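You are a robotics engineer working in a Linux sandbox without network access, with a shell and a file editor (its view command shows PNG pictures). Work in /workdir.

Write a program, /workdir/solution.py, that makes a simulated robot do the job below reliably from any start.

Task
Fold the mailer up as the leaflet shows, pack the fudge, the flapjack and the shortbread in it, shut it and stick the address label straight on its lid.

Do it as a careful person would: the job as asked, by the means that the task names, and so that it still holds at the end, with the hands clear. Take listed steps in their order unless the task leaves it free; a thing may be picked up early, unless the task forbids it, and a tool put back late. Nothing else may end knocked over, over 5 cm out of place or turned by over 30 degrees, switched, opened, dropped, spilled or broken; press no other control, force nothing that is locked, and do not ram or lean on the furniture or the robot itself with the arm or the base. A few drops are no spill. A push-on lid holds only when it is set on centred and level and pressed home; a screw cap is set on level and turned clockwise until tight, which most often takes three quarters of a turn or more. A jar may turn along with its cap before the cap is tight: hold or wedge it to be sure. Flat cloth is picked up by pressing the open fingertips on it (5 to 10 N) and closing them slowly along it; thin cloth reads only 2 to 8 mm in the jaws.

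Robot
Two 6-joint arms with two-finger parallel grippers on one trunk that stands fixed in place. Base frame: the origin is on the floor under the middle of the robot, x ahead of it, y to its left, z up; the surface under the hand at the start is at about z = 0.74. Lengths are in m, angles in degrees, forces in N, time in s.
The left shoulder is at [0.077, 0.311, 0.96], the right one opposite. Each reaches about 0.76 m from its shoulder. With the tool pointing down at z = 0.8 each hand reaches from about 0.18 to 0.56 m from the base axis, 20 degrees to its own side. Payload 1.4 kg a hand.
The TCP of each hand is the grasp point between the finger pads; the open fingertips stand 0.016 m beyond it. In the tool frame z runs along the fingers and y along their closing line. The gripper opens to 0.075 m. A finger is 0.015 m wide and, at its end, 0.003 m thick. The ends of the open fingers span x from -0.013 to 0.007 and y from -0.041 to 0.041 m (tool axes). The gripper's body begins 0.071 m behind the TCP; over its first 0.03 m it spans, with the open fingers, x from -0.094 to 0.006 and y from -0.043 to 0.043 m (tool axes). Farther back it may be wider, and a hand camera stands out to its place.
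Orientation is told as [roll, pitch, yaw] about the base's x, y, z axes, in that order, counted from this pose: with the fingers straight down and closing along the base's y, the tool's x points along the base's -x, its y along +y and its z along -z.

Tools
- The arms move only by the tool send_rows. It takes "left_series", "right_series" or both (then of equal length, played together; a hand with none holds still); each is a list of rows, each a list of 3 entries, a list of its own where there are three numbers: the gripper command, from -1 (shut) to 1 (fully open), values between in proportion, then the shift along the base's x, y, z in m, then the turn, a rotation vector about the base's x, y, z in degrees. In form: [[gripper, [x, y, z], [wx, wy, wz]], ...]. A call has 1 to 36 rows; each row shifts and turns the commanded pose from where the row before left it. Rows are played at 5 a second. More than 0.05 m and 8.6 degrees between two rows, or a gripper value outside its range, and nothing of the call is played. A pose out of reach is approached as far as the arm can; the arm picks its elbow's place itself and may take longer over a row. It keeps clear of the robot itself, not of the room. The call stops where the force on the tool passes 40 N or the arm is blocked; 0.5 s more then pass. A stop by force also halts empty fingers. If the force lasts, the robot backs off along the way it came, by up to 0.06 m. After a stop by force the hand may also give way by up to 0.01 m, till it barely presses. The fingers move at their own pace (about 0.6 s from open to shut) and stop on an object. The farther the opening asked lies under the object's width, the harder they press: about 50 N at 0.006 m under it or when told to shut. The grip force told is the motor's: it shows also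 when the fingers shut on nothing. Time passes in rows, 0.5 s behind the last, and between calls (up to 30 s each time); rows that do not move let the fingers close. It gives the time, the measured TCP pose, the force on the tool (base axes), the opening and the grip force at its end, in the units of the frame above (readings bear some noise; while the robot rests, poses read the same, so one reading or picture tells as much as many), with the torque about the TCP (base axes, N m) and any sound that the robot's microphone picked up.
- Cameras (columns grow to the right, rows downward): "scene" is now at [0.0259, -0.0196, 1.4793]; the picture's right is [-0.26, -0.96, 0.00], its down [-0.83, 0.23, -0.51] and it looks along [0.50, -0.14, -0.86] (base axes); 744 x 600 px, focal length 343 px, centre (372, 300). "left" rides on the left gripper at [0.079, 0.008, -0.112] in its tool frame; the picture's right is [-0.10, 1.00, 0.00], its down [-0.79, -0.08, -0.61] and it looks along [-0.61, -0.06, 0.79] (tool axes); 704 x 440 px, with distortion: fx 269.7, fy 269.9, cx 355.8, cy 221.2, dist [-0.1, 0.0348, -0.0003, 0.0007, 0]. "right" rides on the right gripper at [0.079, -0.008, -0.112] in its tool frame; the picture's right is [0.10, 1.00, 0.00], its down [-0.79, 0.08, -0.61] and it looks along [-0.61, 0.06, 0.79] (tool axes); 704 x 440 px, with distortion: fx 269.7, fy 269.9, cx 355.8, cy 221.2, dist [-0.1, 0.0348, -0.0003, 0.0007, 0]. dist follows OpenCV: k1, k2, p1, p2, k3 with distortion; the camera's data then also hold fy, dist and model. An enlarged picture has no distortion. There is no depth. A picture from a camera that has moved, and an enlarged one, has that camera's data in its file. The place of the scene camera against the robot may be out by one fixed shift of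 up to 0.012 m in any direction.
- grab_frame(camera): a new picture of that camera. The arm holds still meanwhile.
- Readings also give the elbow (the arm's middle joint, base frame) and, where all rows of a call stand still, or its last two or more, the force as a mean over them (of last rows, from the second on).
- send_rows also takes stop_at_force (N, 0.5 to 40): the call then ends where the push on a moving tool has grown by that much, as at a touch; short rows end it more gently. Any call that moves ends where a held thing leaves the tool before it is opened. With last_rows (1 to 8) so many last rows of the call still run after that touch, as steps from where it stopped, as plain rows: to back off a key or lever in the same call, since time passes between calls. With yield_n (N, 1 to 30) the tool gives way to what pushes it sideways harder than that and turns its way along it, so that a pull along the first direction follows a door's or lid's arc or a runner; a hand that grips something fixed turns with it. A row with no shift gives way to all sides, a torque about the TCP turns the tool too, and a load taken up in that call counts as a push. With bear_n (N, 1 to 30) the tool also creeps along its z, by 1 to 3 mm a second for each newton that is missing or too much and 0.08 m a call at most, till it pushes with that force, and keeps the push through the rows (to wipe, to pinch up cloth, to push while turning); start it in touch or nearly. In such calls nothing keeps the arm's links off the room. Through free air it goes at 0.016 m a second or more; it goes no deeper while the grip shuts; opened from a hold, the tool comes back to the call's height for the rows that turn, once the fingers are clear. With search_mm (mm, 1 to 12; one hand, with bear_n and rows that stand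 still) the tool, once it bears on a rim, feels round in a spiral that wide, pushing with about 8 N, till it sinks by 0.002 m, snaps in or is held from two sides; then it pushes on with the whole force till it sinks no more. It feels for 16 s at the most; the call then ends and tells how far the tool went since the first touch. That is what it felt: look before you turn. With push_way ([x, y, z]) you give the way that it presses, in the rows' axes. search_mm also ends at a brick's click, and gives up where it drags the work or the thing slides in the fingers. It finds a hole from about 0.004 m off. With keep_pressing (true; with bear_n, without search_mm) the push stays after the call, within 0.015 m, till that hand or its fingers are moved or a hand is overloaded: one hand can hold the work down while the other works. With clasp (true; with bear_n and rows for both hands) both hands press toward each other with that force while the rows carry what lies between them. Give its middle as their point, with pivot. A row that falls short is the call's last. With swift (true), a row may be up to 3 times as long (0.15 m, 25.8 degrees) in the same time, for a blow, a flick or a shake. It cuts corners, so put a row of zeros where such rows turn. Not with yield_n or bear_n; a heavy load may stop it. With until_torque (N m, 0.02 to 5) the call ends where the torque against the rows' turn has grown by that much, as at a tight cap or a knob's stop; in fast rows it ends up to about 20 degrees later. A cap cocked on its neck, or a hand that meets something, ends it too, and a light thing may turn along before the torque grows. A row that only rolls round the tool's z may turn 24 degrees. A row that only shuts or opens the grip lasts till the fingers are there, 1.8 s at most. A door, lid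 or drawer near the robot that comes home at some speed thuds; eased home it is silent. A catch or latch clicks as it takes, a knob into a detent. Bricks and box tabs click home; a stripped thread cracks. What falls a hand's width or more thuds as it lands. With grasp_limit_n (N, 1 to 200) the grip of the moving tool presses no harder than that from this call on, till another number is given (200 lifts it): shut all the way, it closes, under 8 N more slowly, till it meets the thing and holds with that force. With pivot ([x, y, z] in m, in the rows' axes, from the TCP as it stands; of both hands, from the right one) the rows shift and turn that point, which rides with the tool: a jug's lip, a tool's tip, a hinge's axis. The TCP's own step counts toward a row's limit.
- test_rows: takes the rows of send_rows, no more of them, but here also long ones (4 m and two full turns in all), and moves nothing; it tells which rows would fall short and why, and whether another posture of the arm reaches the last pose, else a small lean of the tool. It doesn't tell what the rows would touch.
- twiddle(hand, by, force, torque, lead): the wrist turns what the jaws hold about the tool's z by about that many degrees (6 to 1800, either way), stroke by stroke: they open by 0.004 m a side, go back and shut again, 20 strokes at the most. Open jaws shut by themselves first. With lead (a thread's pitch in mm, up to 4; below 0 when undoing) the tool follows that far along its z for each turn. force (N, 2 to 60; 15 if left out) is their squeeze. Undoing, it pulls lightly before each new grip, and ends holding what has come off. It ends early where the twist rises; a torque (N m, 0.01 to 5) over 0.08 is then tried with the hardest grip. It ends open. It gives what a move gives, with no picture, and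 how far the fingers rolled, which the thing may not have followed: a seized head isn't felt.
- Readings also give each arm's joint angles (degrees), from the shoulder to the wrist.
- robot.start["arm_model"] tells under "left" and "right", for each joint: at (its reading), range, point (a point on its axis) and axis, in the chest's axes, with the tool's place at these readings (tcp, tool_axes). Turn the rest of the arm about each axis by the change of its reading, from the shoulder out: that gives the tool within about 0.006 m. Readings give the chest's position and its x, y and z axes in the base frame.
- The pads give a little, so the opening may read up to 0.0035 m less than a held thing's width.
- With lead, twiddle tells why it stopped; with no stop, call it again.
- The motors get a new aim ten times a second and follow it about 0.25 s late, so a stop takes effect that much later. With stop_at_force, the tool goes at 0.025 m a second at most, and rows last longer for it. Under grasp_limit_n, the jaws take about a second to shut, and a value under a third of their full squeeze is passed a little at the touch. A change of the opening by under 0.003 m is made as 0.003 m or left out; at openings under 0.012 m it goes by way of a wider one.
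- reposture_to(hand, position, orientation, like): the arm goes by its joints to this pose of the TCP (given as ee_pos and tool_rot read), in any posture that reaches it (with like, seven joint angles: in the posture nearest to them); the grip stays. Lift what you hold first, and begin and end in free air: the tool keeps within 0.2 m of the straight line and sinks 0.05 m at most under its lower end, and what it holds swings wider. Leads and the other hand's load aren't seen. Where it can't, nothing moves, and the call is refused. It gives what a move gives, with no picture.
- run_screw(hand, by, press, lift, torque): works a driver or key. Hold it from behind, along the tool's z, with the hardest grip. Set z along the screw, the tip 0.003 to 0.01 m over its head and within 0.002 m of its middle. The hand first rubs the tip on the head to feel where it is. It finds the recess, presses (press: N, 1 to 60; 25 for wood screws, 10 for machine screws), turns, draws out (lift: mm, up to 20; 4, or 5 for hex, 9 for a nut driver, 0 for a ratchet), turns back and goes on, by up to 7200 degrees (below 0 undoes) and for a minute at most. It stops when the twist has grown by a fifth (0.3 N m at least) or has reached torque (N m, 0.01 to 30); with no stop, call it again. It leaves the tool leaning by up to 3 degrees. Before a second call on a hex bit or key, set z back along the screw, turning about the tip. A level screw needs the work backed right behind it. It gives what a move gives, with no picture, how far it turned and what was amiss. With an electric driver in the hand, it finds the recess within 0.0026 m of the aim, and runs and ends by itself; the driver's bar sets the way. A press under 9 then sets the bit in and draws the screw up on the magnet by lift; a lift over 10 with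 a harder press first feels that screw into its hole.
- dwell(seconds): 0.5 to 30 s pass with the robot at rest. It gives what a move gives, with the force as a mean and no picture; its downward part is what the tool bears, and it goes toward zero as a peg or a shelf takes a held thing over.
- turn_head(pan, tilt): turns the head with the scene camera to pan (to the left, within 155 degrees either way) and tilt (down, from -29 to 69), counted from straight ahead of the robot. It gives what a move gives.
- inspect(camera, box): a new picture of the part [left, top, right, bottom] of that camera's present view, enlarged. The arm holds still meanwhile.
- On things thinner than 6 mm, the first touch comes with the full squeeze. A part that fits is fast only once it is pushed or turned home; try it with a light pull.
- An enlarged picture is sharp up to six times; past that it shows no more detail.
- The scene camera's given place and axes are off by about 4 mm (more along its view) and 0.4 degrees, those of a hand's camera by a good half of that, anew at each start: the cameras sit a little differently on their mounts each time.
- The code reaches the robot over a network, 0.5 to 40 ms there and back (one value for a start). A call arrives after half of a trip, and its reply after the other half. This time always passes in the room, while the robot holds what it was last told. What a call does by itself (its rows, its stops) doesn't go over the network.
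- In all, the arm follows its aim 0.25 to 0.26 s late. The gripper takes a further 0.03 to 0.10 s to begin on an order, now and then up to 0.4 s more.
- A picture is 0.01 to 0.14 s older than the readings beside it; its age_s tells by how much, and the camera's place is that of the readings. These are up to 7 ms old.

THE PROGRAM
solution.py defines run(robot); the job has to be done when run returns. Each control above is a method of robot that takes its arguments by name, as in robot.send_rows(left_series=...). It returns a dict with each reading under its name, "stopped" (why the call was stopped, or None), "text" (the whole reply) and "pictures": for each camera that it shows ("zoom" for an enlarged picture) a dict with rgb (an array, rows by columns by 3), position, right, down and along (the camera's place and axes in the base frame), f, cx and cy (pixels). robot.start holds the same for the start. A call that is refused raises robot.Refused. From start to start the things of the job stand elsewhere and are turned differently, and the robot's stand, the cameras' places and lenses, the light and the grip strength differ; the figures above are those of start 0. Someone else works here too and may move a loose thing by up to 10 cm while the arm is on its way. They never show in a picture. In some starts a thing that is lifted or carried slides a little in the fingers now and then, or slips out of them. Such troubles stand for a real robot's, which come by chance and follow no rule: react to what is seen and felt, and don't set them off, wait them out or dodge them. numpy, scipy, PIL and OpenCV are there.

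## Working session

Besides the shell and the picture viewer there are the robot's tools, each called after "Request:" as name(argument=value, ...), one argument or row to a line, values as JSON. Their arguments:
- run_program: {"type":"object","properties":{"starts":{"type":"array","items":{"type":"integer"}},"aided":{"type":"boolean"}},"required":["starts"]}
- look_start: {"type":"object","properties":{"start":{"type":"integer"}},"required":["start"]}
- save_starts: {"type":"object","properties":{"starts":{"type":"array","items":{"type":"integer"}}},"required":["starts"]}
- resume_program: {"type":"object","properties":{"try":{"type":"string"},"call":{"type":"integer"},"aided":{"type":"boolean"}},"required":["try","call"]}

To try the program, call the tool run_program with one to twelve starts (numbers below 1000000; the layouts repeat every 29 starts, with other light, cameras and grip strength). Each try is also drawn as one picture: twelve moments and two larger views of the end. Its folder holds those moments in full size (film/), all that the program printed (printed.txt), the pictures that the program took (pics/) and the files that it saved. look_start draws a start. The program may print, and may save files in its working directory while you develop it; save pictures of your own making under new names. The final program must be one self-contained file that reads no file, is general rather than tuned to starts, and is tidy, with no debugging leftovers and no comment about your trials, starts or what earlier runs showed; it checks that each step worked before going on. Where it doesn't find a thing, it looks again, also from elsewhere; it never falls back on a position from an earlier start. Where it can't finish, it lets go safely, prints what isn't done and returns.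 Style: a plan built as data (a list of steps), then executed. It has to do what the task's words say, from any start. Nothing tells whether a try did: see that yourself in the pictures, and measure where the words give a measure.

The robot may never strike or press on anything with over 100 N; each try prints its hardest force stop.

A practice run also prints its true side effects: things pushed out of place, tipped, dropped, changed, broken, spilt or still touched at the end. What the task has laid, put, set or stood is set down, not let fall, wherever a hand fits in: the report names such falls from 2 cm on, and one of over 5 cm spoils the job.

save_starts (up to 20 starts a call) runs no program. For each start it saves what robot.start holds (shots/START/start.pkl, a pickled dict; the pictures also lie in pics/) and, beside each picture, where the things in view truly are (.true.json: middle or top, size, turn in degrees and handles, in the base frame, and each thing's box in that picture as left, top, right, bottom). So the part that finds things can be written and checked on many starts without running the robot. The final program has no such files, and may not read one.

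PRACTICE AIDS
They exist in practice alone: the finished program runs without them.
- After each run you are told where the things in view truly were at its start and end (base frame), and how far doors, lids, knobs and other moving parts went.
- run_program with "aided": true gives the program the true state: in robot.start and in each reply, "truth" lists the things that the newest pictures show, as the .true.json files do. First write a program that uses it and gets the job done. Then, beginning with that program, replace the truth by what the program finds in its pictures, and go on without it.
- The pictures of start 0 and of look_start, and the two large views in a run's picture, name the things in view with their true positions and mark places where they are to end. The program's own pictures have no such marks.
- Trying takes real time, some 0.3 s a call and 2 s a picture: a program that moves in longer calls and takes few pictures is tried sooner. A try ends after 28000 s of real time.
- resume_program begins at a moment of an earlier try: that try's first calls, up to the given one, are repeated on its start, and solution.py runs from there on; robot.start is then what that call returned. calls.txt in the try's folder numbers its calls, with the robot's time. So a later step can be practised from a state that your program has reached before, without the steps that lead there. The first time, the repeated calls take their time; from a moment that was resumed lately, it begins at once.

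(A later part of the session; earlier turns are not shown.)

```bash
cd /workdir && cat src/a_arm.py src/c_rig.py
```

```text
"""Folds a roll-end mailer, packs three sweets in it, shuts it and labels it.

Lengths are in mm, angles in degrees, forces in N. The mailer's own frame has its origin under the
middle of its base, X to the right, Y toward the lid and Z up.
"""
import copy
from collections import namedtuple

import cv2
import numpy as np
from scipy.spatial.transform import Rotation

X, Y, Z = np.eye(3)
SIDE = {'left': -1, 'right': 1}
OTHER = {'left': 'right', 'right': 'left'}


class Trouble(Exception):
    """A step did not work."""


def V(*values):
    return np.array(values, float)


def sin(degrees):
    return np.sin(np.radians(degrees))


def cos(degrees):
    return np.cos(np.radians(degrees))


def atan(y, x):
    return np.degrees(np.arctan2(y, x))


def norm(v):
    return float(np.linalg.norm(v))


def unit(v):
    return np.asarray(v, float) / norm(v)


def cross(a, b):
    return V(a[1] * b[2] - a[2] * b[1], a[2] * b[0] - a[0] * b[2], a[0] * b[1] - a[1] * b[0])


def spin(axis, degrees):
    k = np.array([[0, -axis[2], axis[1]], [axis[2], 0, -axis[0]], [-axis[1], axis[0], 0]])
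    return np.eye(3) + sin(degrees) * k + (1 - cos(degrees)) * k @ k


def Rw(vector):
    return Rotation.from_rotvec(vector, degrees=True).as_matrix()


def wof(R):
    return Rotation.from_matrix(R).as_rotvec(degrees=True)


def axes(z, x):
    """Tool axes with the fingers along z and the hand's camera toward x."""
    z = unit(z)
    x = unit(x - z * (x @ z))
    return np.c_[x, cross(z, x), z]


# ---------------------------------------------------------------- the arms
UPPER_ARM, FOREARM, WRIST, HAND, HAND_OFFSET = 264, 252.2, 73.9, 166.1, 44.7
JOINT_RANGE = np.array([[-148, 173], [-88, 118], [2, 175], [-88, 88], [2, 178], [-118, 118]])
SERVO = V(80, 80, 80, 20, 10, 10) * 1e3 * np.pi / 180      # N mm for each degree of lag
GEARS = V(40, 40, 40, 2.5, 2.5, 2.5) * 1e3                 # N mm for each degree that the motors do not read
TIP = V(-2, 0, 16)
OPEN = 75


def arm_shape(hand, p, R):
    """Joint angles, spare reach, and a point and an axis for each joint, with the TCP at p."""
    s, z = SIDE[hand], R[:, 2]
    root, knuckle = V(60, -300 * s, 960), p - z * HAND - R[:, 0] * HAND_OFFSET
    pan = atan(knuckle[1] - root[1], knuckle[0] - root[0])
    ahead, left = V(cos(pan), sin(pan), 0), V(-sin(pan), cos(pan), 0)
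    u = unit(z - left * (z @ left))
    shoulder, wrist = root + 20 * ahead, knuckle - u * WRIST
    r, height = (wrist - shoulder) @ ahead, wrist[2] - shoulder[2]
    spare = UPPER_ARM + FOREARM - np.hypot(r, height)
    span = min(np.hypot(r, height), UPPER_ARM + FOREARM - 1e-3)
    rise = atan(height, r) + np.degrees(np.arccos(np.clip((UPPER_ARM ** 2 + span ** 2 - FOREARM ** 2) / (2 * UPPER_ARM * span), -1, 1)))
    elbow = shoulder + UPPER_ARM * (ahead * cos(rise) + Z * sin(rise))
    dip = atan(elbow[2] - wrist[2], (wrist - elbow) @ ahead)
    k = cross(u, left)
    joints = V(s * pan, 90 - rise, 13.8 + rise + dip, atan(-u[2], u @ ahead) - dip - 13.76,
               90 - s * np.degrees(np.arcsin(np.clip(z @ left, -1, 1))), s * atan(R[:, 0] @ cross(k, z), -R[:, 0] @ k))
    return joints, spare, np.array([root, shoulder, elbow, wrist, knuckle, knuckle]), np.array([Z, left, left, left, k, z])


def jacobian(hand, p, R, point):
    """Shift of the point and turn of the tool for a degree of each joint."""
    _, _, points, directions = arm_shape(hand, p, R)
    return np.r_[np.cross(directions, point - points).T * np.pi / 180, directions.T]


def bent(hand, p, R, change):
    """The pose after each joint has turned by so many degrees."""
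    _, _, points, directions = arm_shape(hand, p, R)
    for point, direction, angle in reversed(list(zip(points, directions, change))):
        turn = spin(direction, angle)
        p, R = point + turn @ (p - point), turn @ R
    return p, R


class Aim(namedtuple('Aim', 'point R width at force', defaults=(0, TIP, np.zeros(3)))):
    """The tool's point `at` is to lie at `point`, with axes R and that opening, and to push with `force`."""

    def tcp(self):
        return self.point - self.R @ self.at

    def about(self, at):
        return self._replace(point=self.tcp() + self.R @ at, at=at)

    def moved(self, by, **changes):
        return self._replace(point=self.point + by, **changes)

    def toward(self, other, u):
        start = self.about(other.at)
        return Aim(start.point + u * (other.point - start.point), Rw(u * wof(other.R @ self.R.T)) @ self.R,
                   self.width + u * (other.width - self.width), other.at, self.force + u * (other.force - self.force))


class Arm:
    """Keeps apart where a hand truly is, what its motors read and what they are told."""

    def __init__(self, hand, reading):
        self.hand = hand
        self.offsets, self.mount, self.trim = np.zeros(6), np.zeros(6), np.zeros(6)
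        self.aim = Aim(np.zeros(3), np.eye(3), reading[hand + '_gripper_width'] * 1e3)
        self.take(reading)
        self.restart()

    def take(self, reading):
        turn = Rotation.from_euler('xyz', reading[self.hand + '_tool_rot'], degrees=True).as_matrix()
        self.read = np.array(reading[self.hand + '_ee_pos']) * 1e3, turn @ np.diag([-1., 1, -1])
        self.width = reading[self.hand + '_gripper_width'] * 1e3
        self.force = np.array(reading[self.hand + '_force'])

    def restart(self):
        self.told, self.trim = self.read, np.zeros(6)
        self.aim = self.aim._replace(force=np.zeros(3))
        self.aim = self.now()

    def torques(self, aim):
        return jacobian(self.hand, aim.tcp(), aim.R, aim.point)[:3].T @ aim.force * 180 / np.pi

    def now(self, at=None):
        """Where the hand truly is."""
        at = self.aim.at if at is None else at
        load = self.torques(self.aim) / GEARS if self.aim.force.any() else 0
        p, R = bent(self.hand, *self.read, self.offsets - load)
        return self.aim._replace(point=p + R @ at, R=R, at=at)

    def order(self, aim):
        """The pose to tell the motors, so that the hand truly meets the aim and pushes as it says."""
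        return bent(self.hand, aim.tcp(), aim.R, self.trim - self.offsets + self.torques(aim) * (1 / SERVO + 1 / GEARS))

    def miss(self):
        now = self.now()
        return np.r_[self.aim.point - now.point, wof(self.aim.R @ now.R.T)]

    def retrim(self):
        J = jacobian(self.hand, self.aim.tcp(), self.aim.R, self.aim.point) * V(1, 1, 1, 3, 3, 3)[:, None]
        self.trim = np.clip(self.trim + .8 * np.linalg.solve(J.T @ J + .2 * np.eye(6), J.T @ (self.miss() * V(1, 1, 1, 3, 3, 3))), -4, 4)


class Frame:
    """The frame of a panel of the mailer: as the mailer's own while all lies flat, and folded along with the panel."""

    def __init__(self, box, panel='base'):
        self.R, middle = (each[NAMES.index(panel)] for each in place_panels(box))
        self.origin = middle - self.R[:, 2] * CARD / 2

    def out(self, aim):
        return aim._replace(point=self.origin + self.R @ aim.point, R=self.R @ aim.R, force=self.R @ aim.force)

    def into(self, aim):
        return aim._replace(point=(aim.point - self.origin) @ self.R, R=self.R.T @ aim.R, force=aim.force @ self.R)


ROOM = Frame(dict(FLAT, x=0, y=0, yaw=-90))
# Hand poses for calibration: distance ahead, distance aside, height, lean aside, lean ahead, roll.
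LOOKOUTS = ((410, 110, 145, 40, 10, 235), (340, 155, 125, 35, -20, 215), (420, 130, 130, -10, -10, 190),
            (385, 185, 130, 40, 10, 100), (310, 150, 145, 10, -25, 65))


class Rig:
    """Moves the hands and keeps track of the mailer."""

    def __init__(self, robot):
        self.robot = robot
        self.arm = {hand: Arm(hand, robot.start) for hand in SIDE}
        self.box, self.overview, self.scene_shift, self.grips = None, None, np.zeros(6), {}

    @property
    def frame(self):
        return Frame(dict(self.box, z=0, roll=0, pitch=0))

    def on(self, panel, aim, **changes):
        """An aim at the flat blank, carried along with that panel."""
        return self.frame.into(Frame(dict(self.box, **changes), panel).out(aim))

    def aim(self, hand):
        return self.frame.into(self.arm[hand].aim)

    def now(self, hand, at=None):
        return self.frame.into(self.arm[hand].now(at))

    def take(self, reply):
        for arm in self.arm.values():
            arm.take(reply)
        return reply

    def move(self, paths, frame=None, step=35, turn=7, rest=0, **options):
        """Leads each hand through its aims, both in time with each other; step and turn are the most for one row."""
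        frame = frame or self.frame
        aims = {hand: [self.arm[hand].aim] for hand in paths}
        for k in range(max(map(len, paths.values()))):
            legs = {hand: (aims[hand][-1], frame.out(path[min(k, len(path) - 1)])) for hand, path in paths.items()}
            count = int(np.ceil(max(max(norm(b.point - a.about(b.at).point) / step, norm(wof(b.R @ a.R.T)) / turn, .1) for a, b in legs.values())))
            for hand, (a, b) in legs.items():
                aims[hand] += [a.toward(b, (j + 1) / count) for j in range(count)]
        told, rows = {hand: self.arm[hand].told for hand in paths}, []
        for now in list(zip(*aims.values()))[1:] + [[path[-1] for path in aims.values()]] * rest:
            now = dict(zip(aims, now))
            goal = {hand: self.arm[hand].order(aim) for hand, aim in now.items()}
            steps = {hand: (goal[hand][0] - told[hand][0], wof(goal[hand][1] @ told[hand][1].T)) for hand in now}
            parts = int(max(max(norm(shift) / 49, norm(swing) / 8.5) for shift, swing in steps.values())) + 1
            row = {hand: [float(np.clip(now[hand].width / OPEN * 2 - 1, -1, 1)), (shift / parts / 1e3).tolist(), (swing / parts).tolist()]
                   for hand, (shift, swing) in steps.items()}
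            rows += [row] * parts
            told = goal
        for k in range(0, len(rows), 36):
            reply = self.take(self.robot.send_rows(**{hand + '_series': [row[hand] for row in rows[k:k + 36]] for hand in paths}, **options))
            if reply['stopped'] or 'out of reach' in reply['text']:
                for hand, arm in self.arm.items():
                    arm.aim = aims[hand][-1] if hand in aims else arm.aim
                    arm.restart()
                raise Trouble('the arm was stopped: %s' % (reply['stopped'] or 'out of reach'))
        for hand in paths:
            self.arm[hand].told, self.arm[hand].aim = told[hand], aims[hand][-1]

    def settle(self, *hands, within=1.5):
        """Takes out what the hands hang short of their aims."""
        for _ in range(3):
            off = [hand for hand in hands if norm(self.arm[hand].miss() * V(1, 1, 1, 2, 2, 2)) > within]
            if not off:
                return
            for hand in off:
                self.arm[hand].retrim()
            self.move({hand: [ROOM.into(self.arm[hand].aim)] for hand in off}, ROOM, rest=1)

    def insist(self, hand, way, within=3, most=8):
        """Pushes harder, or less hard, along that way till the hand is level with its aim."""
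        extra = 0
        for _ in range(4):
            short = (self.aim(hand).point - self.now(hand).point) @ way
            more = np.clip(extra + short * (.25 + .25 * way[2] ** 2), -most, most) - extra
            if abs(short) < within or abs(more) < .3:
                break
            extra += more
            self.move({hand: [self.aim(hand)._replace(force=self.aim(hand).force + more * way)]}, rest=1)
        return abs(short) < within

    def attach(self, hand, panel):
        """Notes where the jaws have shut on an upright panel, and that the panel now lies between them."""
        held = Frame(self.box, panel)
        normal, now = held.R[:, 2] * V(1, 1, 0), self.arm[hand].now()
        self.shift(normal * (held.into(now).point[2] - CARD / 2) / (normal @ normal) @ self.frame.R)
        self.grips[hand] = panel, Frame(self.box, panel).into(now._replace(R=self.arm[hand].aim.R))

    def carry(self, hand, **changes):
        return self.on(*self.grips[hand], **changes)

    def shift(self, by):
        self.box['x'], self.box['y'] = (self.frame.origin + self.frame.R @ by)[:2]

    def park(self, *hands):
        hands = hands or SIDE
        for hand in hands:
            self.arm[hand].trim = np.zeros(6)
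        self.move({hand: [Aim(V(SIDE[hand] * 360, 290, 210), axes(-Z, V(SIDE[hand], -1, 0)))] for hand in hands}, ROOM)

    # ------------------------------------------------------------ looking
    def scene(self):
        self.overview = self.robot.grab_frame(camera='scene')['pictures']['scene']
        view = View(self.overview)
        view.move(self.scene_shift)
        return view

    def zoom(self, centre, radius):
        """An enlarged scene picture round that place of the base frame."""
        wide = View(self.overview)
        u, v = wide.project(centre)
        half = min(wide.f[0] * radius / ((centre - wide.eye) @ wide.R[2]), 290)
        u, v = np.clip(u, half * 1.24, wide.rgb.shape[1] - half * 1.24), np.clip(v, half, wide.rgb.shape[0] - half)
        view = View(self.robot.inspect(camera='scene', box=[int(u - half * 1.24), int(v - half), int(u + half * 1.24), int(v + half)])['pictures']['zoom'])
        view.move(self.scene_shift)
        return view

    def hand_view(self, hand, corrected=True):
        view, arm = View(self.robot.grab_frame(camera=hand)['pictures'][hand]), self.arm[hand]
        if corrected:
            (p, R), now = arm.read, arm.now(np.zeros(3))
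            view.eye = now.point + now.R @ ((view.eye - p) @ R + arm.mount[:3])
            view.R = view.R @ R @ Rw(arm.mount[3:]).T @ now.R.T
        return view

    def find_blank(self, **slack):
        box = search_blank(self.scene())
        view = self.zoom(Frame(box).out(Aim(V(0, 80, 0), np.eye(3))).point, 290)
        box, shift, share, _ = fit(view, box, dict(x=20, y=20, yaw=4, **slack), (12, 8, 5, 3, 1.5, 1.2))
        if share < .45:
            raise Trouble('the flat mailer is not to be seen')
        self.box, self.scene_shift = box, self.scene_shift + shift

    def look(self, guesses=({},), **slack):
        """Brings the mailer's place and the named angles up to date from the scene camera, by the guess that fits best."""
        view = self.zoom(self.frame.origin + self.frame.R @ V(0, 40, 70), 250)
        fits = [fit(view, dict(self.box, **guess), {'x': 10, 'y': 10, 'yaw': 3, **slack}, (12, 8, 5, 3, 1.5, 1.2)) for guess in guesses]
        self.box, _, share, doubt = max(fits, key=lambda each: each[2])
        return share

    def wait(self, seconds):
        self.take(self.robot.dwell(seconds=seconds))

    def calibrate(self):
        """Learns each joint's reading error, and where the cameras sit, from hand pictures of the flat mailer."""
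        weights, lines, values = V(1, 1, 1, 5, 5, 5), [], []
        centre = V(self.box['x'], self.box['y'], TABLE)
        for ahead, aside, height, lean, pitch, roll in LOOKOUTS:
            self.move({hand: [Aim(V(s * aside - .7 * self.box['y'], ahead, height),
                                  spin(Y, s * lean) @ spin(X, -pitch) @ axes(-Z, V(s * sin(roll), cos(roll), 0)), at=np.zeros(3))]
                       for hand, s in SIDE.items()}, ROOM, rest=1)
            for k, hand in enumerate(SIDE):
                view, (p, R) = self.hand_view(hand, False), self.arm[hand].read
                _, shift, share, doubt = fit(view, self.box, dict(ex=10, ey=10, ez=8, wx=4, wy=4, wz=4), (24, 16, 10, 10, 6, 6, 3, 3, 1.5, 1.2))
                if share > .42 and max(doubt.values()) < 2.5:
                    line = np.zeros((6, 27))
                    line[:, 12 * k:12 * k + 12] = np.c_[jacobian(hand, p, R, view.eye), np.kron(np.eye(2), R)]
                    line[:, 24:] = -np.c_[np.r_[X, 0, 0, 0], np.r_[Y, 0, 0, 0], np.r_[cross(Z, view.eye - centre) * np.pi / 180, Z]]
                    lines.append(line * weights[:, None])
                    values.append(shift * weights)
        A, b = np.array(lines), np.array(values)
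        spread = np.r_[np.tile([.6, .6, .6, 3, 3, 3, 2.5, 2.5, 2.5, .25, .25, .25], 2), 10, 10, .4]
        if min(A[:, 0, 0].astype(bool).sum(), A[:, 0, 12].astype(bool).sum()) < 4:
            raise Trouble('the hand cameras did not see the mailer')
        x = np.linalg.solve(np.einsum('nij,nik->jk', A, A) + np.diag(spread ** -2.), np.einsum('nij,ni->j', A, b))
        if np.sqrt(np.mean((A @ x - b) ** 2)) > 1.6:
            raise Trouble('the hand pictures do not agree')
        for k, arm in enumerate(self.arm.values()):
            arm.offsets, arm.mount = x[12 * k:12 * k + 6], x[12 * k + 6:12 * k + 12]
            arm.aim = arm.now()
        eye = View(self.overview).eye + self.scene_shift[:3]
        self.scene_shift += np.r_[V(*x[24:26], 0) + cross(Z, eye - centre) * np.radians(x[26]), 0, 0, x[26]]
        self.box.update(x=self.box['x'] + x[24], y=self.box['y'] + x[25], yaw=self.box['yaw'] + x[26])
```

```bash
cd /workdir && cat src/b_vis.py src/d_job.py
```

```text
# ---------------------------------------------------------------- the mailer's shape
CARD = 3.0
TABLE = 740.0
FRONT, BACK = -61.3, 61.3


def mirrored(half):
    return half + [(-x, y) for x, y in reversed(half)]


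def blank_panels():
    """name: (parent, hinge point, direction from the hinge outward, outline), all as the blank lies flat."""
    notch = [(10 * cos(a), -130 + 10 * sin(a)) for a in (0, 30, 60, 80)]
    corner = [(62.3 + 20 * cos(a), 292 + 20 * sin(a)) for a in (0, 30, 60, 90)]
    panels = {
        'base': (None, (0, 0), (0, 1), mirrored([(98.3, -61.3), (98.3, 61.3)])),
        'front': ('base', (0, -61.3), (0, -1), mirrored([(95, -61.3), (95, -130)] + notch)),
        'back': ('base', (0, 61.3), (0, 1), mirrored([(95, 61.3), (95, 131)])),
        'lid': ('back', (0, 131), (0, 1), mirrored([(86.8, 131), (86.8, 249.4)])),
        'flap': ('lid', (0, 249.4), (0, 1), mirrored([(82.3, 249.4)] + corner)),
    }
    ear = [(95, 128.5), (130.6, 124.5), (152.9, 112), (152.9, 67), (149.4, 63.5), (95, 63.5)]
    wing = [(86.8, 242.5), (146.8, 221), (146.8, 183.5), (134, 165), (121.6, 149.3), (106.7, 138), (94.3, 134), (86.8, 134)]
    for side, s in (('R', 1), ('L', -1)):
        for name, parent, x, outline in (
                ('fear', 'front', 95, [(u, -v) for u, v in ear]), ('bear', 'back', 95, ear), ('wing', 'lid', 86.8, wing),
                ('outer', 'base', 98.3, [(98.3, -62.5), (167.3, -62.5), (167.3, 62.5), (98.3, 62.5)]),
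                ('top', 'outer' + side, 167.3, [(167.3, -61), (174.2, -61), (174.2, 61), (167.3, 61)]),
                ('inner', 'top' + side, 174.2, [(174.2, -58.8), (241.5, -55.8), (241.5, 55.8), (174.2, 58.8)])):
            panels[name + side] = (parent, (s * x, 0), (s, 0), [(s * u, v) for u, v in outline])
    return panels


PANELS = blank_panels()
NAMES = list(PANELS)
FLAT = dict.fromkeys(NAMES[1:] + ['z', 'roll', 'pitch'], 0.)
SLOTS = [[(sx * x, sy * y) for x, y in ((89.4, 19.6), (94.3, 19.6), (94.3, 44.9), (89.4, 44.9))] for sx in (1, -1) for sy in (1, -1)]


def panel_masks():
    masks = np.zeros((len(NAMES), 700, 700), np.uint8)
    for mask, name in zip(masks, NAMES):
        cv2.fillPoly(mask, [np.int32((np.array(PANELS[name][3]) + 350) * 16)], 1, shift=4)
    return masks


MASKS = panel_masks()


def edge_samples(step=7.0):
    """Points on the cut edges and creases: panel, place on the flat blank, outward normal, and the crease's child panel (-1: cut)."""
    rows = []
    for k, name in enumerate(NAMES):
        for hole, outline in enumerate([PANELS[name][3]] + (SLOTS if name == 'base' else [])):
            outline = np.array(outline, float)
            sense = np.sign(cv2.contourArea(np.float32(outline), True)) * (-1 if hole else 1)
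            for a, b in zip(outline, np.roll(outline, -1, 0)):
                length = np.linalg.norm(b - a)
                normal = sense * V(b[1] - a[1], a[0] - b[0]) / length
                count = max(1, round(length / step))
                for u in (np.arange(count) + .5) / count:
                    p = a + u * (b - a)
                    x, y = np.int32(np.round(p + normal * 1.5 + 350))
                    joined = [j for j in np.flatnonzero(MASKS[:, y, x]) if j != k and not hole
                              and (PANELS[NAMES[j]][0] == name or PANELS[name][0] == NAMES[j])]
                    rows.append((k, *p, *normal, max(joined[0], k) if joined else -1))
    rows = np.array(rows)
    zero = np.zeros((len(rows), 1))
    return rows[:, 0].astype(int), np.c_[rows[:, 1:3], zero], np.c_[rows[:, 3:5], zero], rows[:, 5].astype(int)


EDGE_PANEL, EDGE_POINT, EDGE_NORMAL, EDGE_CREASE = edge_samples()


def place_panels(box):
    """Rotation and shift of every panel in the base frame. A box is its place, its roll, its pitch on the front crease and its crease angles."""
    turn, pitch = spin(Z, box['yaw']) @ spin(Y, box['roll']), spin(X, box['pitch'])
    Rs, ts = [turn @ pitch], [V(box['x'], box['y'], TABLE + box['z']) + turn @ (Z * CARD / 2 + (Y - pitch @ Y) * FRONT)]
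    for name in NAMES[1:]:
        parent, (hx, hy), (ox, oy), _ = PANELS[name]
        j, hinge, fold = NAMES.index(parent), V(hx, hy, 0), spin((oy, -ox, 0), box[name])
        Rs.append(Rs[j] @ fold)
        ts.append(ts[j] + Rs[j] @ (hinge - fold @ hinge))
    return np.array(Rs), np.array(ts)


def first_hit(Rs, ts, eye, rays):
    """Distance along each ray to the nearest panel, and that panel."""
    e = np.einsum('kji,kj->ki', Rs, eye - ts)[:, None]
    d = np.einsum('kji,nj->kni', Rs, rays)
    far = -e[..., 2] / np.where(abs(d[..., 2]) < 1e-6, 1e-6, d[..., 2])
    xy = np.clip(np.round(e[..., :2] + far[..., None] * d[..., :2] + 350), 0, 699).astype(int)
    far[(far < 0) | (MASKS[np.arange(len(Rs))[:, None], xy[..., 1], xy[..., 0]] == 0)] = np.inf
    return far.min(0), far.argmin(0)


# ---------------------------------------------------------------- pictures
class View:
    """A picture with its camera; lengths in mm."""

    def __init__(self, pic):
        self.eye = np.array(pic['position']) * 1e3
        u, _, w = np.linalg.svd(np.array([pic['right'], pic['down'], pic['along']], float))
        self.R = u @ w
        self.f = V(pic['f'], pic.get('fy') or pic['f'])
        self.centre = V(pic['cx'], pic['cy']) - .5
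        self.dist = pic['dist'] if pic.get('dist') is not None else [0] * 5
        self.rgb = np.asarray(pic['rgb'])
        c = np.log(cv2.GaussianBlur(np.float32(self.rgb), (0, 0), .7) + 6)
        self.light, self.warm = c @ np.float32([.35, .5, .15]), c[..., 0] - c[..., 2]

    def project(self, points, shift=np.zeros(6)):
        d = (points - self.eye - shift[:3]) @ (self.R @ Rw(shift[3:]).T).T
        z = np.maximum(d[..., 2], 1)
        x, y = np.clip(d[..., 0] / z, -5, 5), np.clip(d[..., 1] / z, -5, 5)
        k1, k2, p1, p2, k3 = self.dist
        r2 = x * x + y * y
        s = 1 + r2 * (k1 + r2 * (k2 + r2 * k3))
        return np.stack([x * s + 2 * p1 * x * y + p2 * (r2 + 2 * x * x), y * s + p1 * (r2 + 2 * y * y) + 2 * p2 * x * y], -1) * self.f + self.centre

    def move(self, shift):
        self.eye, self.R = self.eye + shift[:3], self.R @ Rw(shift[3:]).T

    def inside(self, uv, margin=4):
        return (uv > margin).all(-1) & (uv < V(*self.rgb.shape[1::-1]) - margin - 1).all(-1)

    def sample(self, image, uv):
        uv = np.float32(uv).reshape(len(uv), -1, 2)
        return cv2.remap(image, uv[..., 0], uv[..., 1], cv2.INTER_LINEAR, borderMode=cv2.BORDER_REPLICATE)


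def visible_edges(view, box):
    """The edge samples that the view can see: index, place on the panel, and what sort of mark each makes."""
    Rs, ts = place_panels(box)
    R, t = Rs[EDGE_PANEL], ts[EDGE_PANEL]
    p = np.einsum('nij,nj->ni', R, EDGE_POINT) + t
    out = np.einsum('nij,nj->ni', R, EDGE_NORMAL)
    ray = p - view.eye
    far = np.linalg.norm(ray, axis=1)
    ray /= far[:, None]
    across = np.cross(np.cross(R[:, :, 2], out), ray)
    across *= (np.sign((across * out).sum(1)) / np.linalg.norm(across, axis=1).clip(1e-6))[:, None]
    bend = np.array([0] + [abs(box[n]) for n in NAMES[1:]] + [999])[EDGE_CREASE]
    front = np.sign(-(ray * R[:, :, 2]).sum(1))
    lift = np.where(bend == 999, np.sign((across * R[:, :, 2]).sum(1)), front) * CARD / 2
    inner_far, inner = first_hit(Rs, ts, view.eye, ray - across * (2 / far)[:, None])
    outer_far, _ = first_hit(Rs, ts, view.eye, ray + across * (4 / far)[:, None])
    good = (inner == EDGE_PANEL) & np.isfinite(inner_far) & (abs((ray * R[:, :, 2]).sum(1)) > .12) & view.inside(view.project(p))
    good &= (bend > 12) | (EDGE_CREASE == EDGE_PANEL)
    kind = np.where(bend <= 12, 2, np.isfinite(outer_far) * 1)
    return np.flatnonzero(good), (EDGE_POINT + lift[:, None] * Z)[good], across[good], kind[good]


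def edge_evidence(view, uv, normal, kind, reach):
    """How much each place along each sample's normal looks like that sample's edge."""
    steps = np.arange(-reach - 8, reach + 9)
    along = np.c_[-normal[:, 1], normal[:, 0]]
    grid = uv[:, None, None] + steps[:, None] * normal[:, None, None] + V(-3, -1.5, 0, 1.5, 3)[:, None, None] * along[:, None, None]
    light, warm = (view.sample(image, grid).reshape(grid.shape[:3]).mean(1) for image in (view.light, view.warm))

    def mean(profile, a, b):
        return sum(profile[:, 8 + k:len(steps) - 8 + k] for k in range(a, b + 1)) / (b - a + 1)

    def soft(x):
        return x * x / (1 + x * x)

    sharp = abs(mean(light, 1, 2) - mean(light, -2, -1) - .3 * (mean(light, 4, 5) - mean(light, -5, -4)))
    tint = mean(warm, 1, 4) - mean(warm, -4, -1)
    groove = np.minimum(mean(light, 5, 7), mean(light, -7, -5)) - mean(light, -1, 1)
    card = mean(warm, -6, -3)
    usual = np.median(card[:, reach][card[:, reach] > .25]) if (card[:, reach] > .25).any() else .5
    clear = (np.minimum(card, mean(warm, 5, 8)) > usual - .3) & (card < usual + .25)
    score = np.choose(kind[:, None], [.75 * soft(np.maximum(tint, 0) / .09) + .35 * soft(sharp / .08), .8 * soft(sharp / .07), .5 * soft(np.maximum(groove, 0) / .035)])
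    raw = np.choose(kind[:, None], [np.maximum(tint, 0) / .09 + .5 * sharp / .08, sharp / .07, groove])
    peak = np.ones_like(score, bool)
    peak[:, 1:-1] = (raw[:, 1:-1] >= raw[:, :-2]) & (raw[:, 1:-1] >= raw[:, 2:])
    peak[:, [0, -1]] = False
    a, b, c = np.roll(raw, 1, 1), raw, np.roll(raw, -1, 1)
    place = steps[8:-8] + np.clip(.5 * (a - c) / np.minimum(a - 2 * b + c, -1e-9), -.5, .5)
    return score * clear * peak, place, clear[:, reach]


CAMERA = ('ex', 'ey', 'ez', 'wx', 'wy', 'wz')


def fit(view, box, slack, widths=(10, 6, 3, 1.5, 1.2)):
    """Pulls the model onto the picture's edges. slack: how far each free number may be off. Gives the box, the camera's shift, the share of edges found and each number's doubt."""
    keys, sigma = list(slack), V(*slack.values())
    x = np.zeros(len(keys))

    def state(x):
        change = dict(zip(keys, x))
        return {k: v + change.get(k, 0) for k, v in box.items()}, V(*[change.get(k, 0) for k in CAMERA])

    def places(x, index, local):
        moved, shift = state(x)
        Rs, ts = place_panels(moved)
        return np.einsum('nij,nj->ni', Rs[EDGE_PANEL[index]], local) + ts[EDGE_PANEL[index]], shift

    for width in widths:
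        moved, shift = state(x)
        seen = copy.copy(view)
        seen.move(shift)
        index, local, across, kind = visible_edges(seen, moved)
        if len(index) < 10:
            return moved, shift, 0., dict(slack)
        p, _ = places(x, index, local)
        uv = seen.project(p)
        tangent = seen.project(p + np.cross(across, p - seen.eye) / 300) - uv
        normal = np.c_[-tangent[:, 1], tangent[:, 0]] / np.linalg.norm(tangent, axis=1).clip(1e-9)[:, None]
        normal *= np.sign(((seen.project(p + across) - uv) * normal).sum(1))[:, None]
        score, place, clear = edge_evidence(view, uv, normal, kind, int(3 * width) + 2)
        J = np.array([((view.project(*places(x + e * .1, index, local)) - uv) * normal).sum(1) / .1 for e in np.eye(len(x))]).T
        dx = np.zeros(len(x))
        for _ in range(8):
            w = score ** 2 * np.exp(-.5 * ((place - (J @ dx)[:, None]) / width) ** 2)
            total = w.sum(1)
            aim, trust = (w * place).sum(1) / (total + 1e-9), total / (total + .08)
            H = J.T @ (J * trust[:, None]) / (4 * width ** 2) + np.diag(sigma ** -2)
            dx = np.linalg.solve(H, J.T @ (trust * aim) / (4 * width ** 2) - x / sigma ** 2)
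        x += dx
    return (*state(x), trust[clear].sum() / max(clear.sum(), 30), dict(zip(keys, np.sqrt(np.diag(np.linalg.inv(H))))))


def plan_view(view, image, height, step=4):
    """The picture as seen from straight above, at that height: the image, and the base-frame place of each cell."""
    places = np.stack(np.meshgrid(np.arange(60, 900, step), np.arange(-700, 700, step), [height], indexing='ij'), -1)[:, :, 0].astype(float)
    uv = view.project(places)
    return np.where(view.inside(uv, 0), view.sample(image, uv), 0), places


def search_blank(view):
    """The place and turn at which the flat blank best covers the card-coloured part of the table."""
    warm, places = plan_view(view, view.warm, TABLE + CARD)
    wood = np.percentile(warm[(warm > .35) & (abs(places[..., 1]) < 450)], 70)
    card, table = (np.float32(np.exp(-((warm - level) / .12) ** 2)) for level in (wood - .27, wood))
    card, table = (cv2.copyMakeBorder(image, 90, 90, 90, 90, cv2.BORDER_CONSTANT) for image in (card, table))
    best = -np.inf, None
    for yaw in range(-141, -38, 3):
        shape = np.zeros((181, 181), np.float32)
        for *_, outline in PANELS.values():
            cv2.fillPoly(shape, [np.int32((np.array(outline) @ spin(Z, yaw)[:2, :2].T / 4 + 90)[:, ::-1] * 16)], 1, shift=4)
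        rim = cv2.dilate(shape, np.ones((13, 13))) - shape
        score = cv2.matchTemplate(card - table, shape - 1.5 * rim, cv2.TM_CCORR)
        cell = np.unravel_index(score.argmax(), score.shape)
        if score[cell] > best[0]:
            best = score[cell], dict(FLAT, x=places[cell][0], y=places[cell][1], yaw=float(yaw))
    return best[1]


WORK_X = 368
WALL = 68.7


def finger(hand, width):
    """The tip of the finger that faces the lid, when the hand stands over the front wall with its camera outward."""
    return V(-2, -SIDE[hand] * (width / 2 + 1.5), 16)


class Job(Rig):
    def survey(self):
        self.park()
        self.take(self.robot.turn_head(pan=0, tilt=60))
        self.find_blank(ez=10, wx=.4, wy=.4)
        self.calibrate()
        self.park()
        self.find_blank()

    def square_up(self, y=None):
        """Drags the flat mailer, under two fingertips, to where both hands reach it."""
        goal = dict(x=WORK_X, y=self.box['y'] if y is None else y, yaw=-90)
        hand = 'left' if self.box['y'] + goal['y'] > 0 else 'right'
        s = SIDE[hand]
        on = Aim(V(s * 40, max(-60, 300 - min(self.box['x'], WORK_X)), CARD), axes(-Z, s * X), OPEN)
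        there = self.frame.into(Frame(dict(FLAT, **goal)).out(on))
        drag = 5 * unit(there.point - on.point) * min(1, norm(there.point - on.point) / 10)
        self.move({hand: [on.moved(70 * Z), on.moved(15 * Z)]})
        self.move({hand: [on, on._replace(force=-7 * Z), on._replace(force=-14 * Z)]}, step=10, rest=1)
        self.move({hand: [on._replace(force=drag - 14 * Z), there._replace(force=drag - 14 * Z)]}, step=12, turn=3, rest=1)
        self.move({hand: [there._replace(force=-14 * Z), there._replace(force=-7 * Z), there, there.moved(15 * Z), there.moved(80 * Z)]})
        self.park(hand)
        self.find_blank()

    def raise_front(self, hand='right'):
        """Pinches the front wall from its crease to its edge and tips it up, stroke by stroke."""
        s = SIDE[hand]
        upright = axes(-Z, s * X)

        def pinch(tilt, width, press=12, jaws=None):
            return Aim(V(s * 50, FRONT + 2.3, CARD), spin(X, -tilt) @ upright, width if jaws is None else jaws, finger(hand, width), -press * Z)

        self.move({hand: [pinch(-2, OPEN, 0).moved(70 * Z), pinch(-2, OPEN, 0).moved(14 * Z)]})
        self.settle(hand)
        self.move({hand: [pinch(-2, OPEN, 0), pinch(-2, OPEN, 7), pinch(-2, OPEN)]}, step=7, rest=1)
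        angle = 0
        for _ in range(2):
            self.move({hand: [pinch(-2, WALL * cos(angle) + 1, jaws=0)]}, rest=4, grasp_limit_n=9)
            self.peek(hand)
            span = self.arm[hand].width
            self.arm[hand].aim = self.arm[hand].aim._replace(width=0)
            self.move({hand: [pinch(50, span, jaws=0)]}, turn=5, rest=1)
            self.peek(hand)
            self.move({hand: [pinch(35, span, jaws=0), pinch(35, OPEN), pinch(35, OPEN), pinch(-2, OPEN)]})
            self.peek(hand)
            angle += 29
        self.move({hand: [pinch(0, w) for w in np.linspace(OPEN, CARD, 10)]}, rest=3, grasp_limit_n=25)
        self.peek(hand)
        self.move({hand: [pinch(0, CARD, 3, 0), pinch(20, CARD, 3, 0)]}, turn=5, rest=1)
        self.peek(hand)
        self.move({hand: [pinch(0, CARD, 3, 0), pinch(0, CARD, 0, 30), pinch(0, CARD, 0, 30), pinch(0, CARD, 0, 30).moved(100 * Z)]})
        self.park(hand)
        self.box['front'] = 88.
        self.look(front=20, fearL=5, fearR=5)

    def grip_front(self, hand, x=50, lean=20):
        """Takes the front wall by its faces and stands it upright."""
        s, angle = SIDE[hand], self.box['front']
        grip = Aim(V(s * x, FRONT - 28, CARD / 2), axes(V(-s * sin(lean), cos(lean), 0), s * X))
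        self.box['front'] = max(angle, 78)
        shut = self.on('front', grip)
        astride = shut.moved(48 * (cos(self.box['front']) - cos(angle)) * Y, width=46)
        self.move({hand: [astride.moved(90 * Z), astride.moved(50 * Z)]})
        self.move({hand: [astride]})
        self.move({hand: [astride._replace(width=20), shut]}, rest=1, grasp_limit_n=200)
        self.attach(hand, 'front')
        self.box['front'] = 90.
        self.move({hand: [self.carry(hand)]})

    def slide(self, hand, by):
        """Draws the mailer over the table by its front wall."""
        start = self.carry(hand)
        self.move({hand: [start.moved(8 * Z), start.moved(by + 8 * Z), start.moved(by)]}, step=25, rest=1)
        self.shift((self.now(hand).point - start.point) * V(1, 1, 0))

    def fold_back(self, hand='right'):
        """Pins the back wall to the table, and swings the base over it by the front wall."""
        other, s = OTHER[hand], SIDE[hand]
        self.grip_front(hand, 70, 25)
        self.slide(hand, (308 - self.box['x']) * Y)

        def swing(up, wall, across, along):
            force = across * V(0, sin(up), cos(up)) + along * V(0, cos(up), -sin(up))
            return self.carry(hand, pitch=-up, front=wall - up).moved(2 * BACK * V(0, 1 - cos(up), sin(up)), force=force)

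        pin = Aim(V(-s * 70, BACK + 56, CARD), spin(X, -12) @ spin(Y, -s * 25) @ axes(-Z, -s * X))
        self.move({other: [pin.moved(90 * Z), pin.moved(15 * Z)]})
        self.move({other: [pin, pin._replace(force=-14 * Z)]}, step=8, rest=1)
        self.move({hand: [swing(up, 90 + up / 8, 2 + up / 30, 1) for up in (15, 30, 45, 60, 75, 93)]}, step=20, rest=1)
        self.insist(hand, Y)
        across = self.aim(hand).force[1]
        self.move({hand: [swing(93, 101, across, 12)]}, rest=1)
        self.peek()
        self.move({other: [pin, pin.moved(V(-s * 20, 10, 30)), pin.moved(V(-s * 120, 10, 130))]})
        self.move({hand: [swing(up, 102, across, along) for up, along in ((102, 10), (115, 7), (128, 5), (140, 5))]}, step=20, rest=1)
        self.wait(10)
        self.move({hand: [swing(up, 90 + up / 12, across, along) for up, across, along in ((125, 2.5, 3), (105, 1.5, 3), (85, 0, 2), (60, 0, 0), (40, 0, 0), (20, 0, 0), (0, 0, 0))]}, step=20, rest=1)
        self.box.update(back=65.)
        self.slide(hand, (WORK_X - self.box['x']) * Y)
        self.park(other)
        self.look(back=6, lid=3, front=3, bearL=5, bearR=5)

    def fold_ear(self, hand, wall):
        """Pushes an ear well past square with the shut fingers."""
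        s, toward = SIDE[hand], 1 if wall == 'front' else -1
        name = wall[0] + 'ear' + 'LR'[s > 0]

        def push(angle, off=5, force=0):
            face = self.on(name, Aim(V(s * 140, -toward * (BACK + 32), -off), np.eye(3), force=force * Z), **{name: angle})
            if wall == 'front':
                return face._replace(R=spin(Y, s * 38) @ axes(-Z, s * X))
            return face._replace(R=spin(Z, -s * .4 * angle) @ spin(Y, s * 42) @ axes(-Z, -Y))

        start = push(0, 22)
        self.move({hand: [start.moved(V(s * 70, 0, 90)), start.moved(V(s * 30, 0, 30)), start]})
        self.move({hand: [push(angle, force=1 + angle / 70) for angle in range(0, 150, 12)]}, rest=1)
        self.wait(3)
        self.peek()
        self.move({hand: [push(angle, off) for angle, off in ((130, 5), (110, 6), (90, 10), (75, 20))]})
        self.move({hand: [self.aim(hand).moved(V(s * 50, 0, 70))]})
        self.box[name] = 80.

    def roll_side(self, hand):
        """Lifts a side wall, rolls it over the ears and squeezes its tabs into the slots."""
        s, other = SIDE[hand], OTHER[hand]

        def tip(x, z, lean, width=0, push=(0, 0), y=-20):
            R = spin(X, 15) @ spin(Y, s * lean) @ axes(-Z, -Y)
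            return Aim(V(s * x, y, z), R, width, V(-2, np.sign(R[0, 1]) * -s * (width / 2 + 1.5), 16), V(-s * push[0], 0, push[1]))

        self.move({other: [self.carry(other).moved(45 * Z)], hand: [tip(270, 90, 50)]})
        self.move({hand: [tip(262, 12, 50, y=-38), tip(226, 10, 50, y=-38)]}, step=20)
        self.peek()
        self.move({hand: [tip(218, 50, 50, y=-30)], other: [self.carry(other)]}, step=15)
        self.move({hand: [tip(185, 80, 50, push=(.7, .7)), tip(140, 96, 50, push=(1.5, .5)), tip(92, 104, 50, push=(2.5, 0))]}, step=15, rest=1)
        self.peek()
        self.move({hand: [tip(70, 96, 40, push=(3, -2)), tip(58, 80, 20, push=(2, -4))]}, step=10, rest=1)
        self.peek()
        self.move({hand: [tip(58, 80, 20, width, (2, -4)) for width in (15, 30, 45, 60)] + [tip(60, 60, 8, 60, (1, -5)), tip(66, 45, 0, 50, (0, -4))]}, step=10, rest=1)
        self.peek()
        self.move({hand: [tip(76, 32, 0, 26, (0, -2)), tip(88, 30, 0, 9)._replace(width=0)]}, step=6, rest=3, grasp_limit_n=30)
        self.peek()
        self.move({hand: [tip(80, 30, 0, 26), tip(80, 30, 0, 26), tip(80, 110, 0, 26)]})
        self.peek()
```

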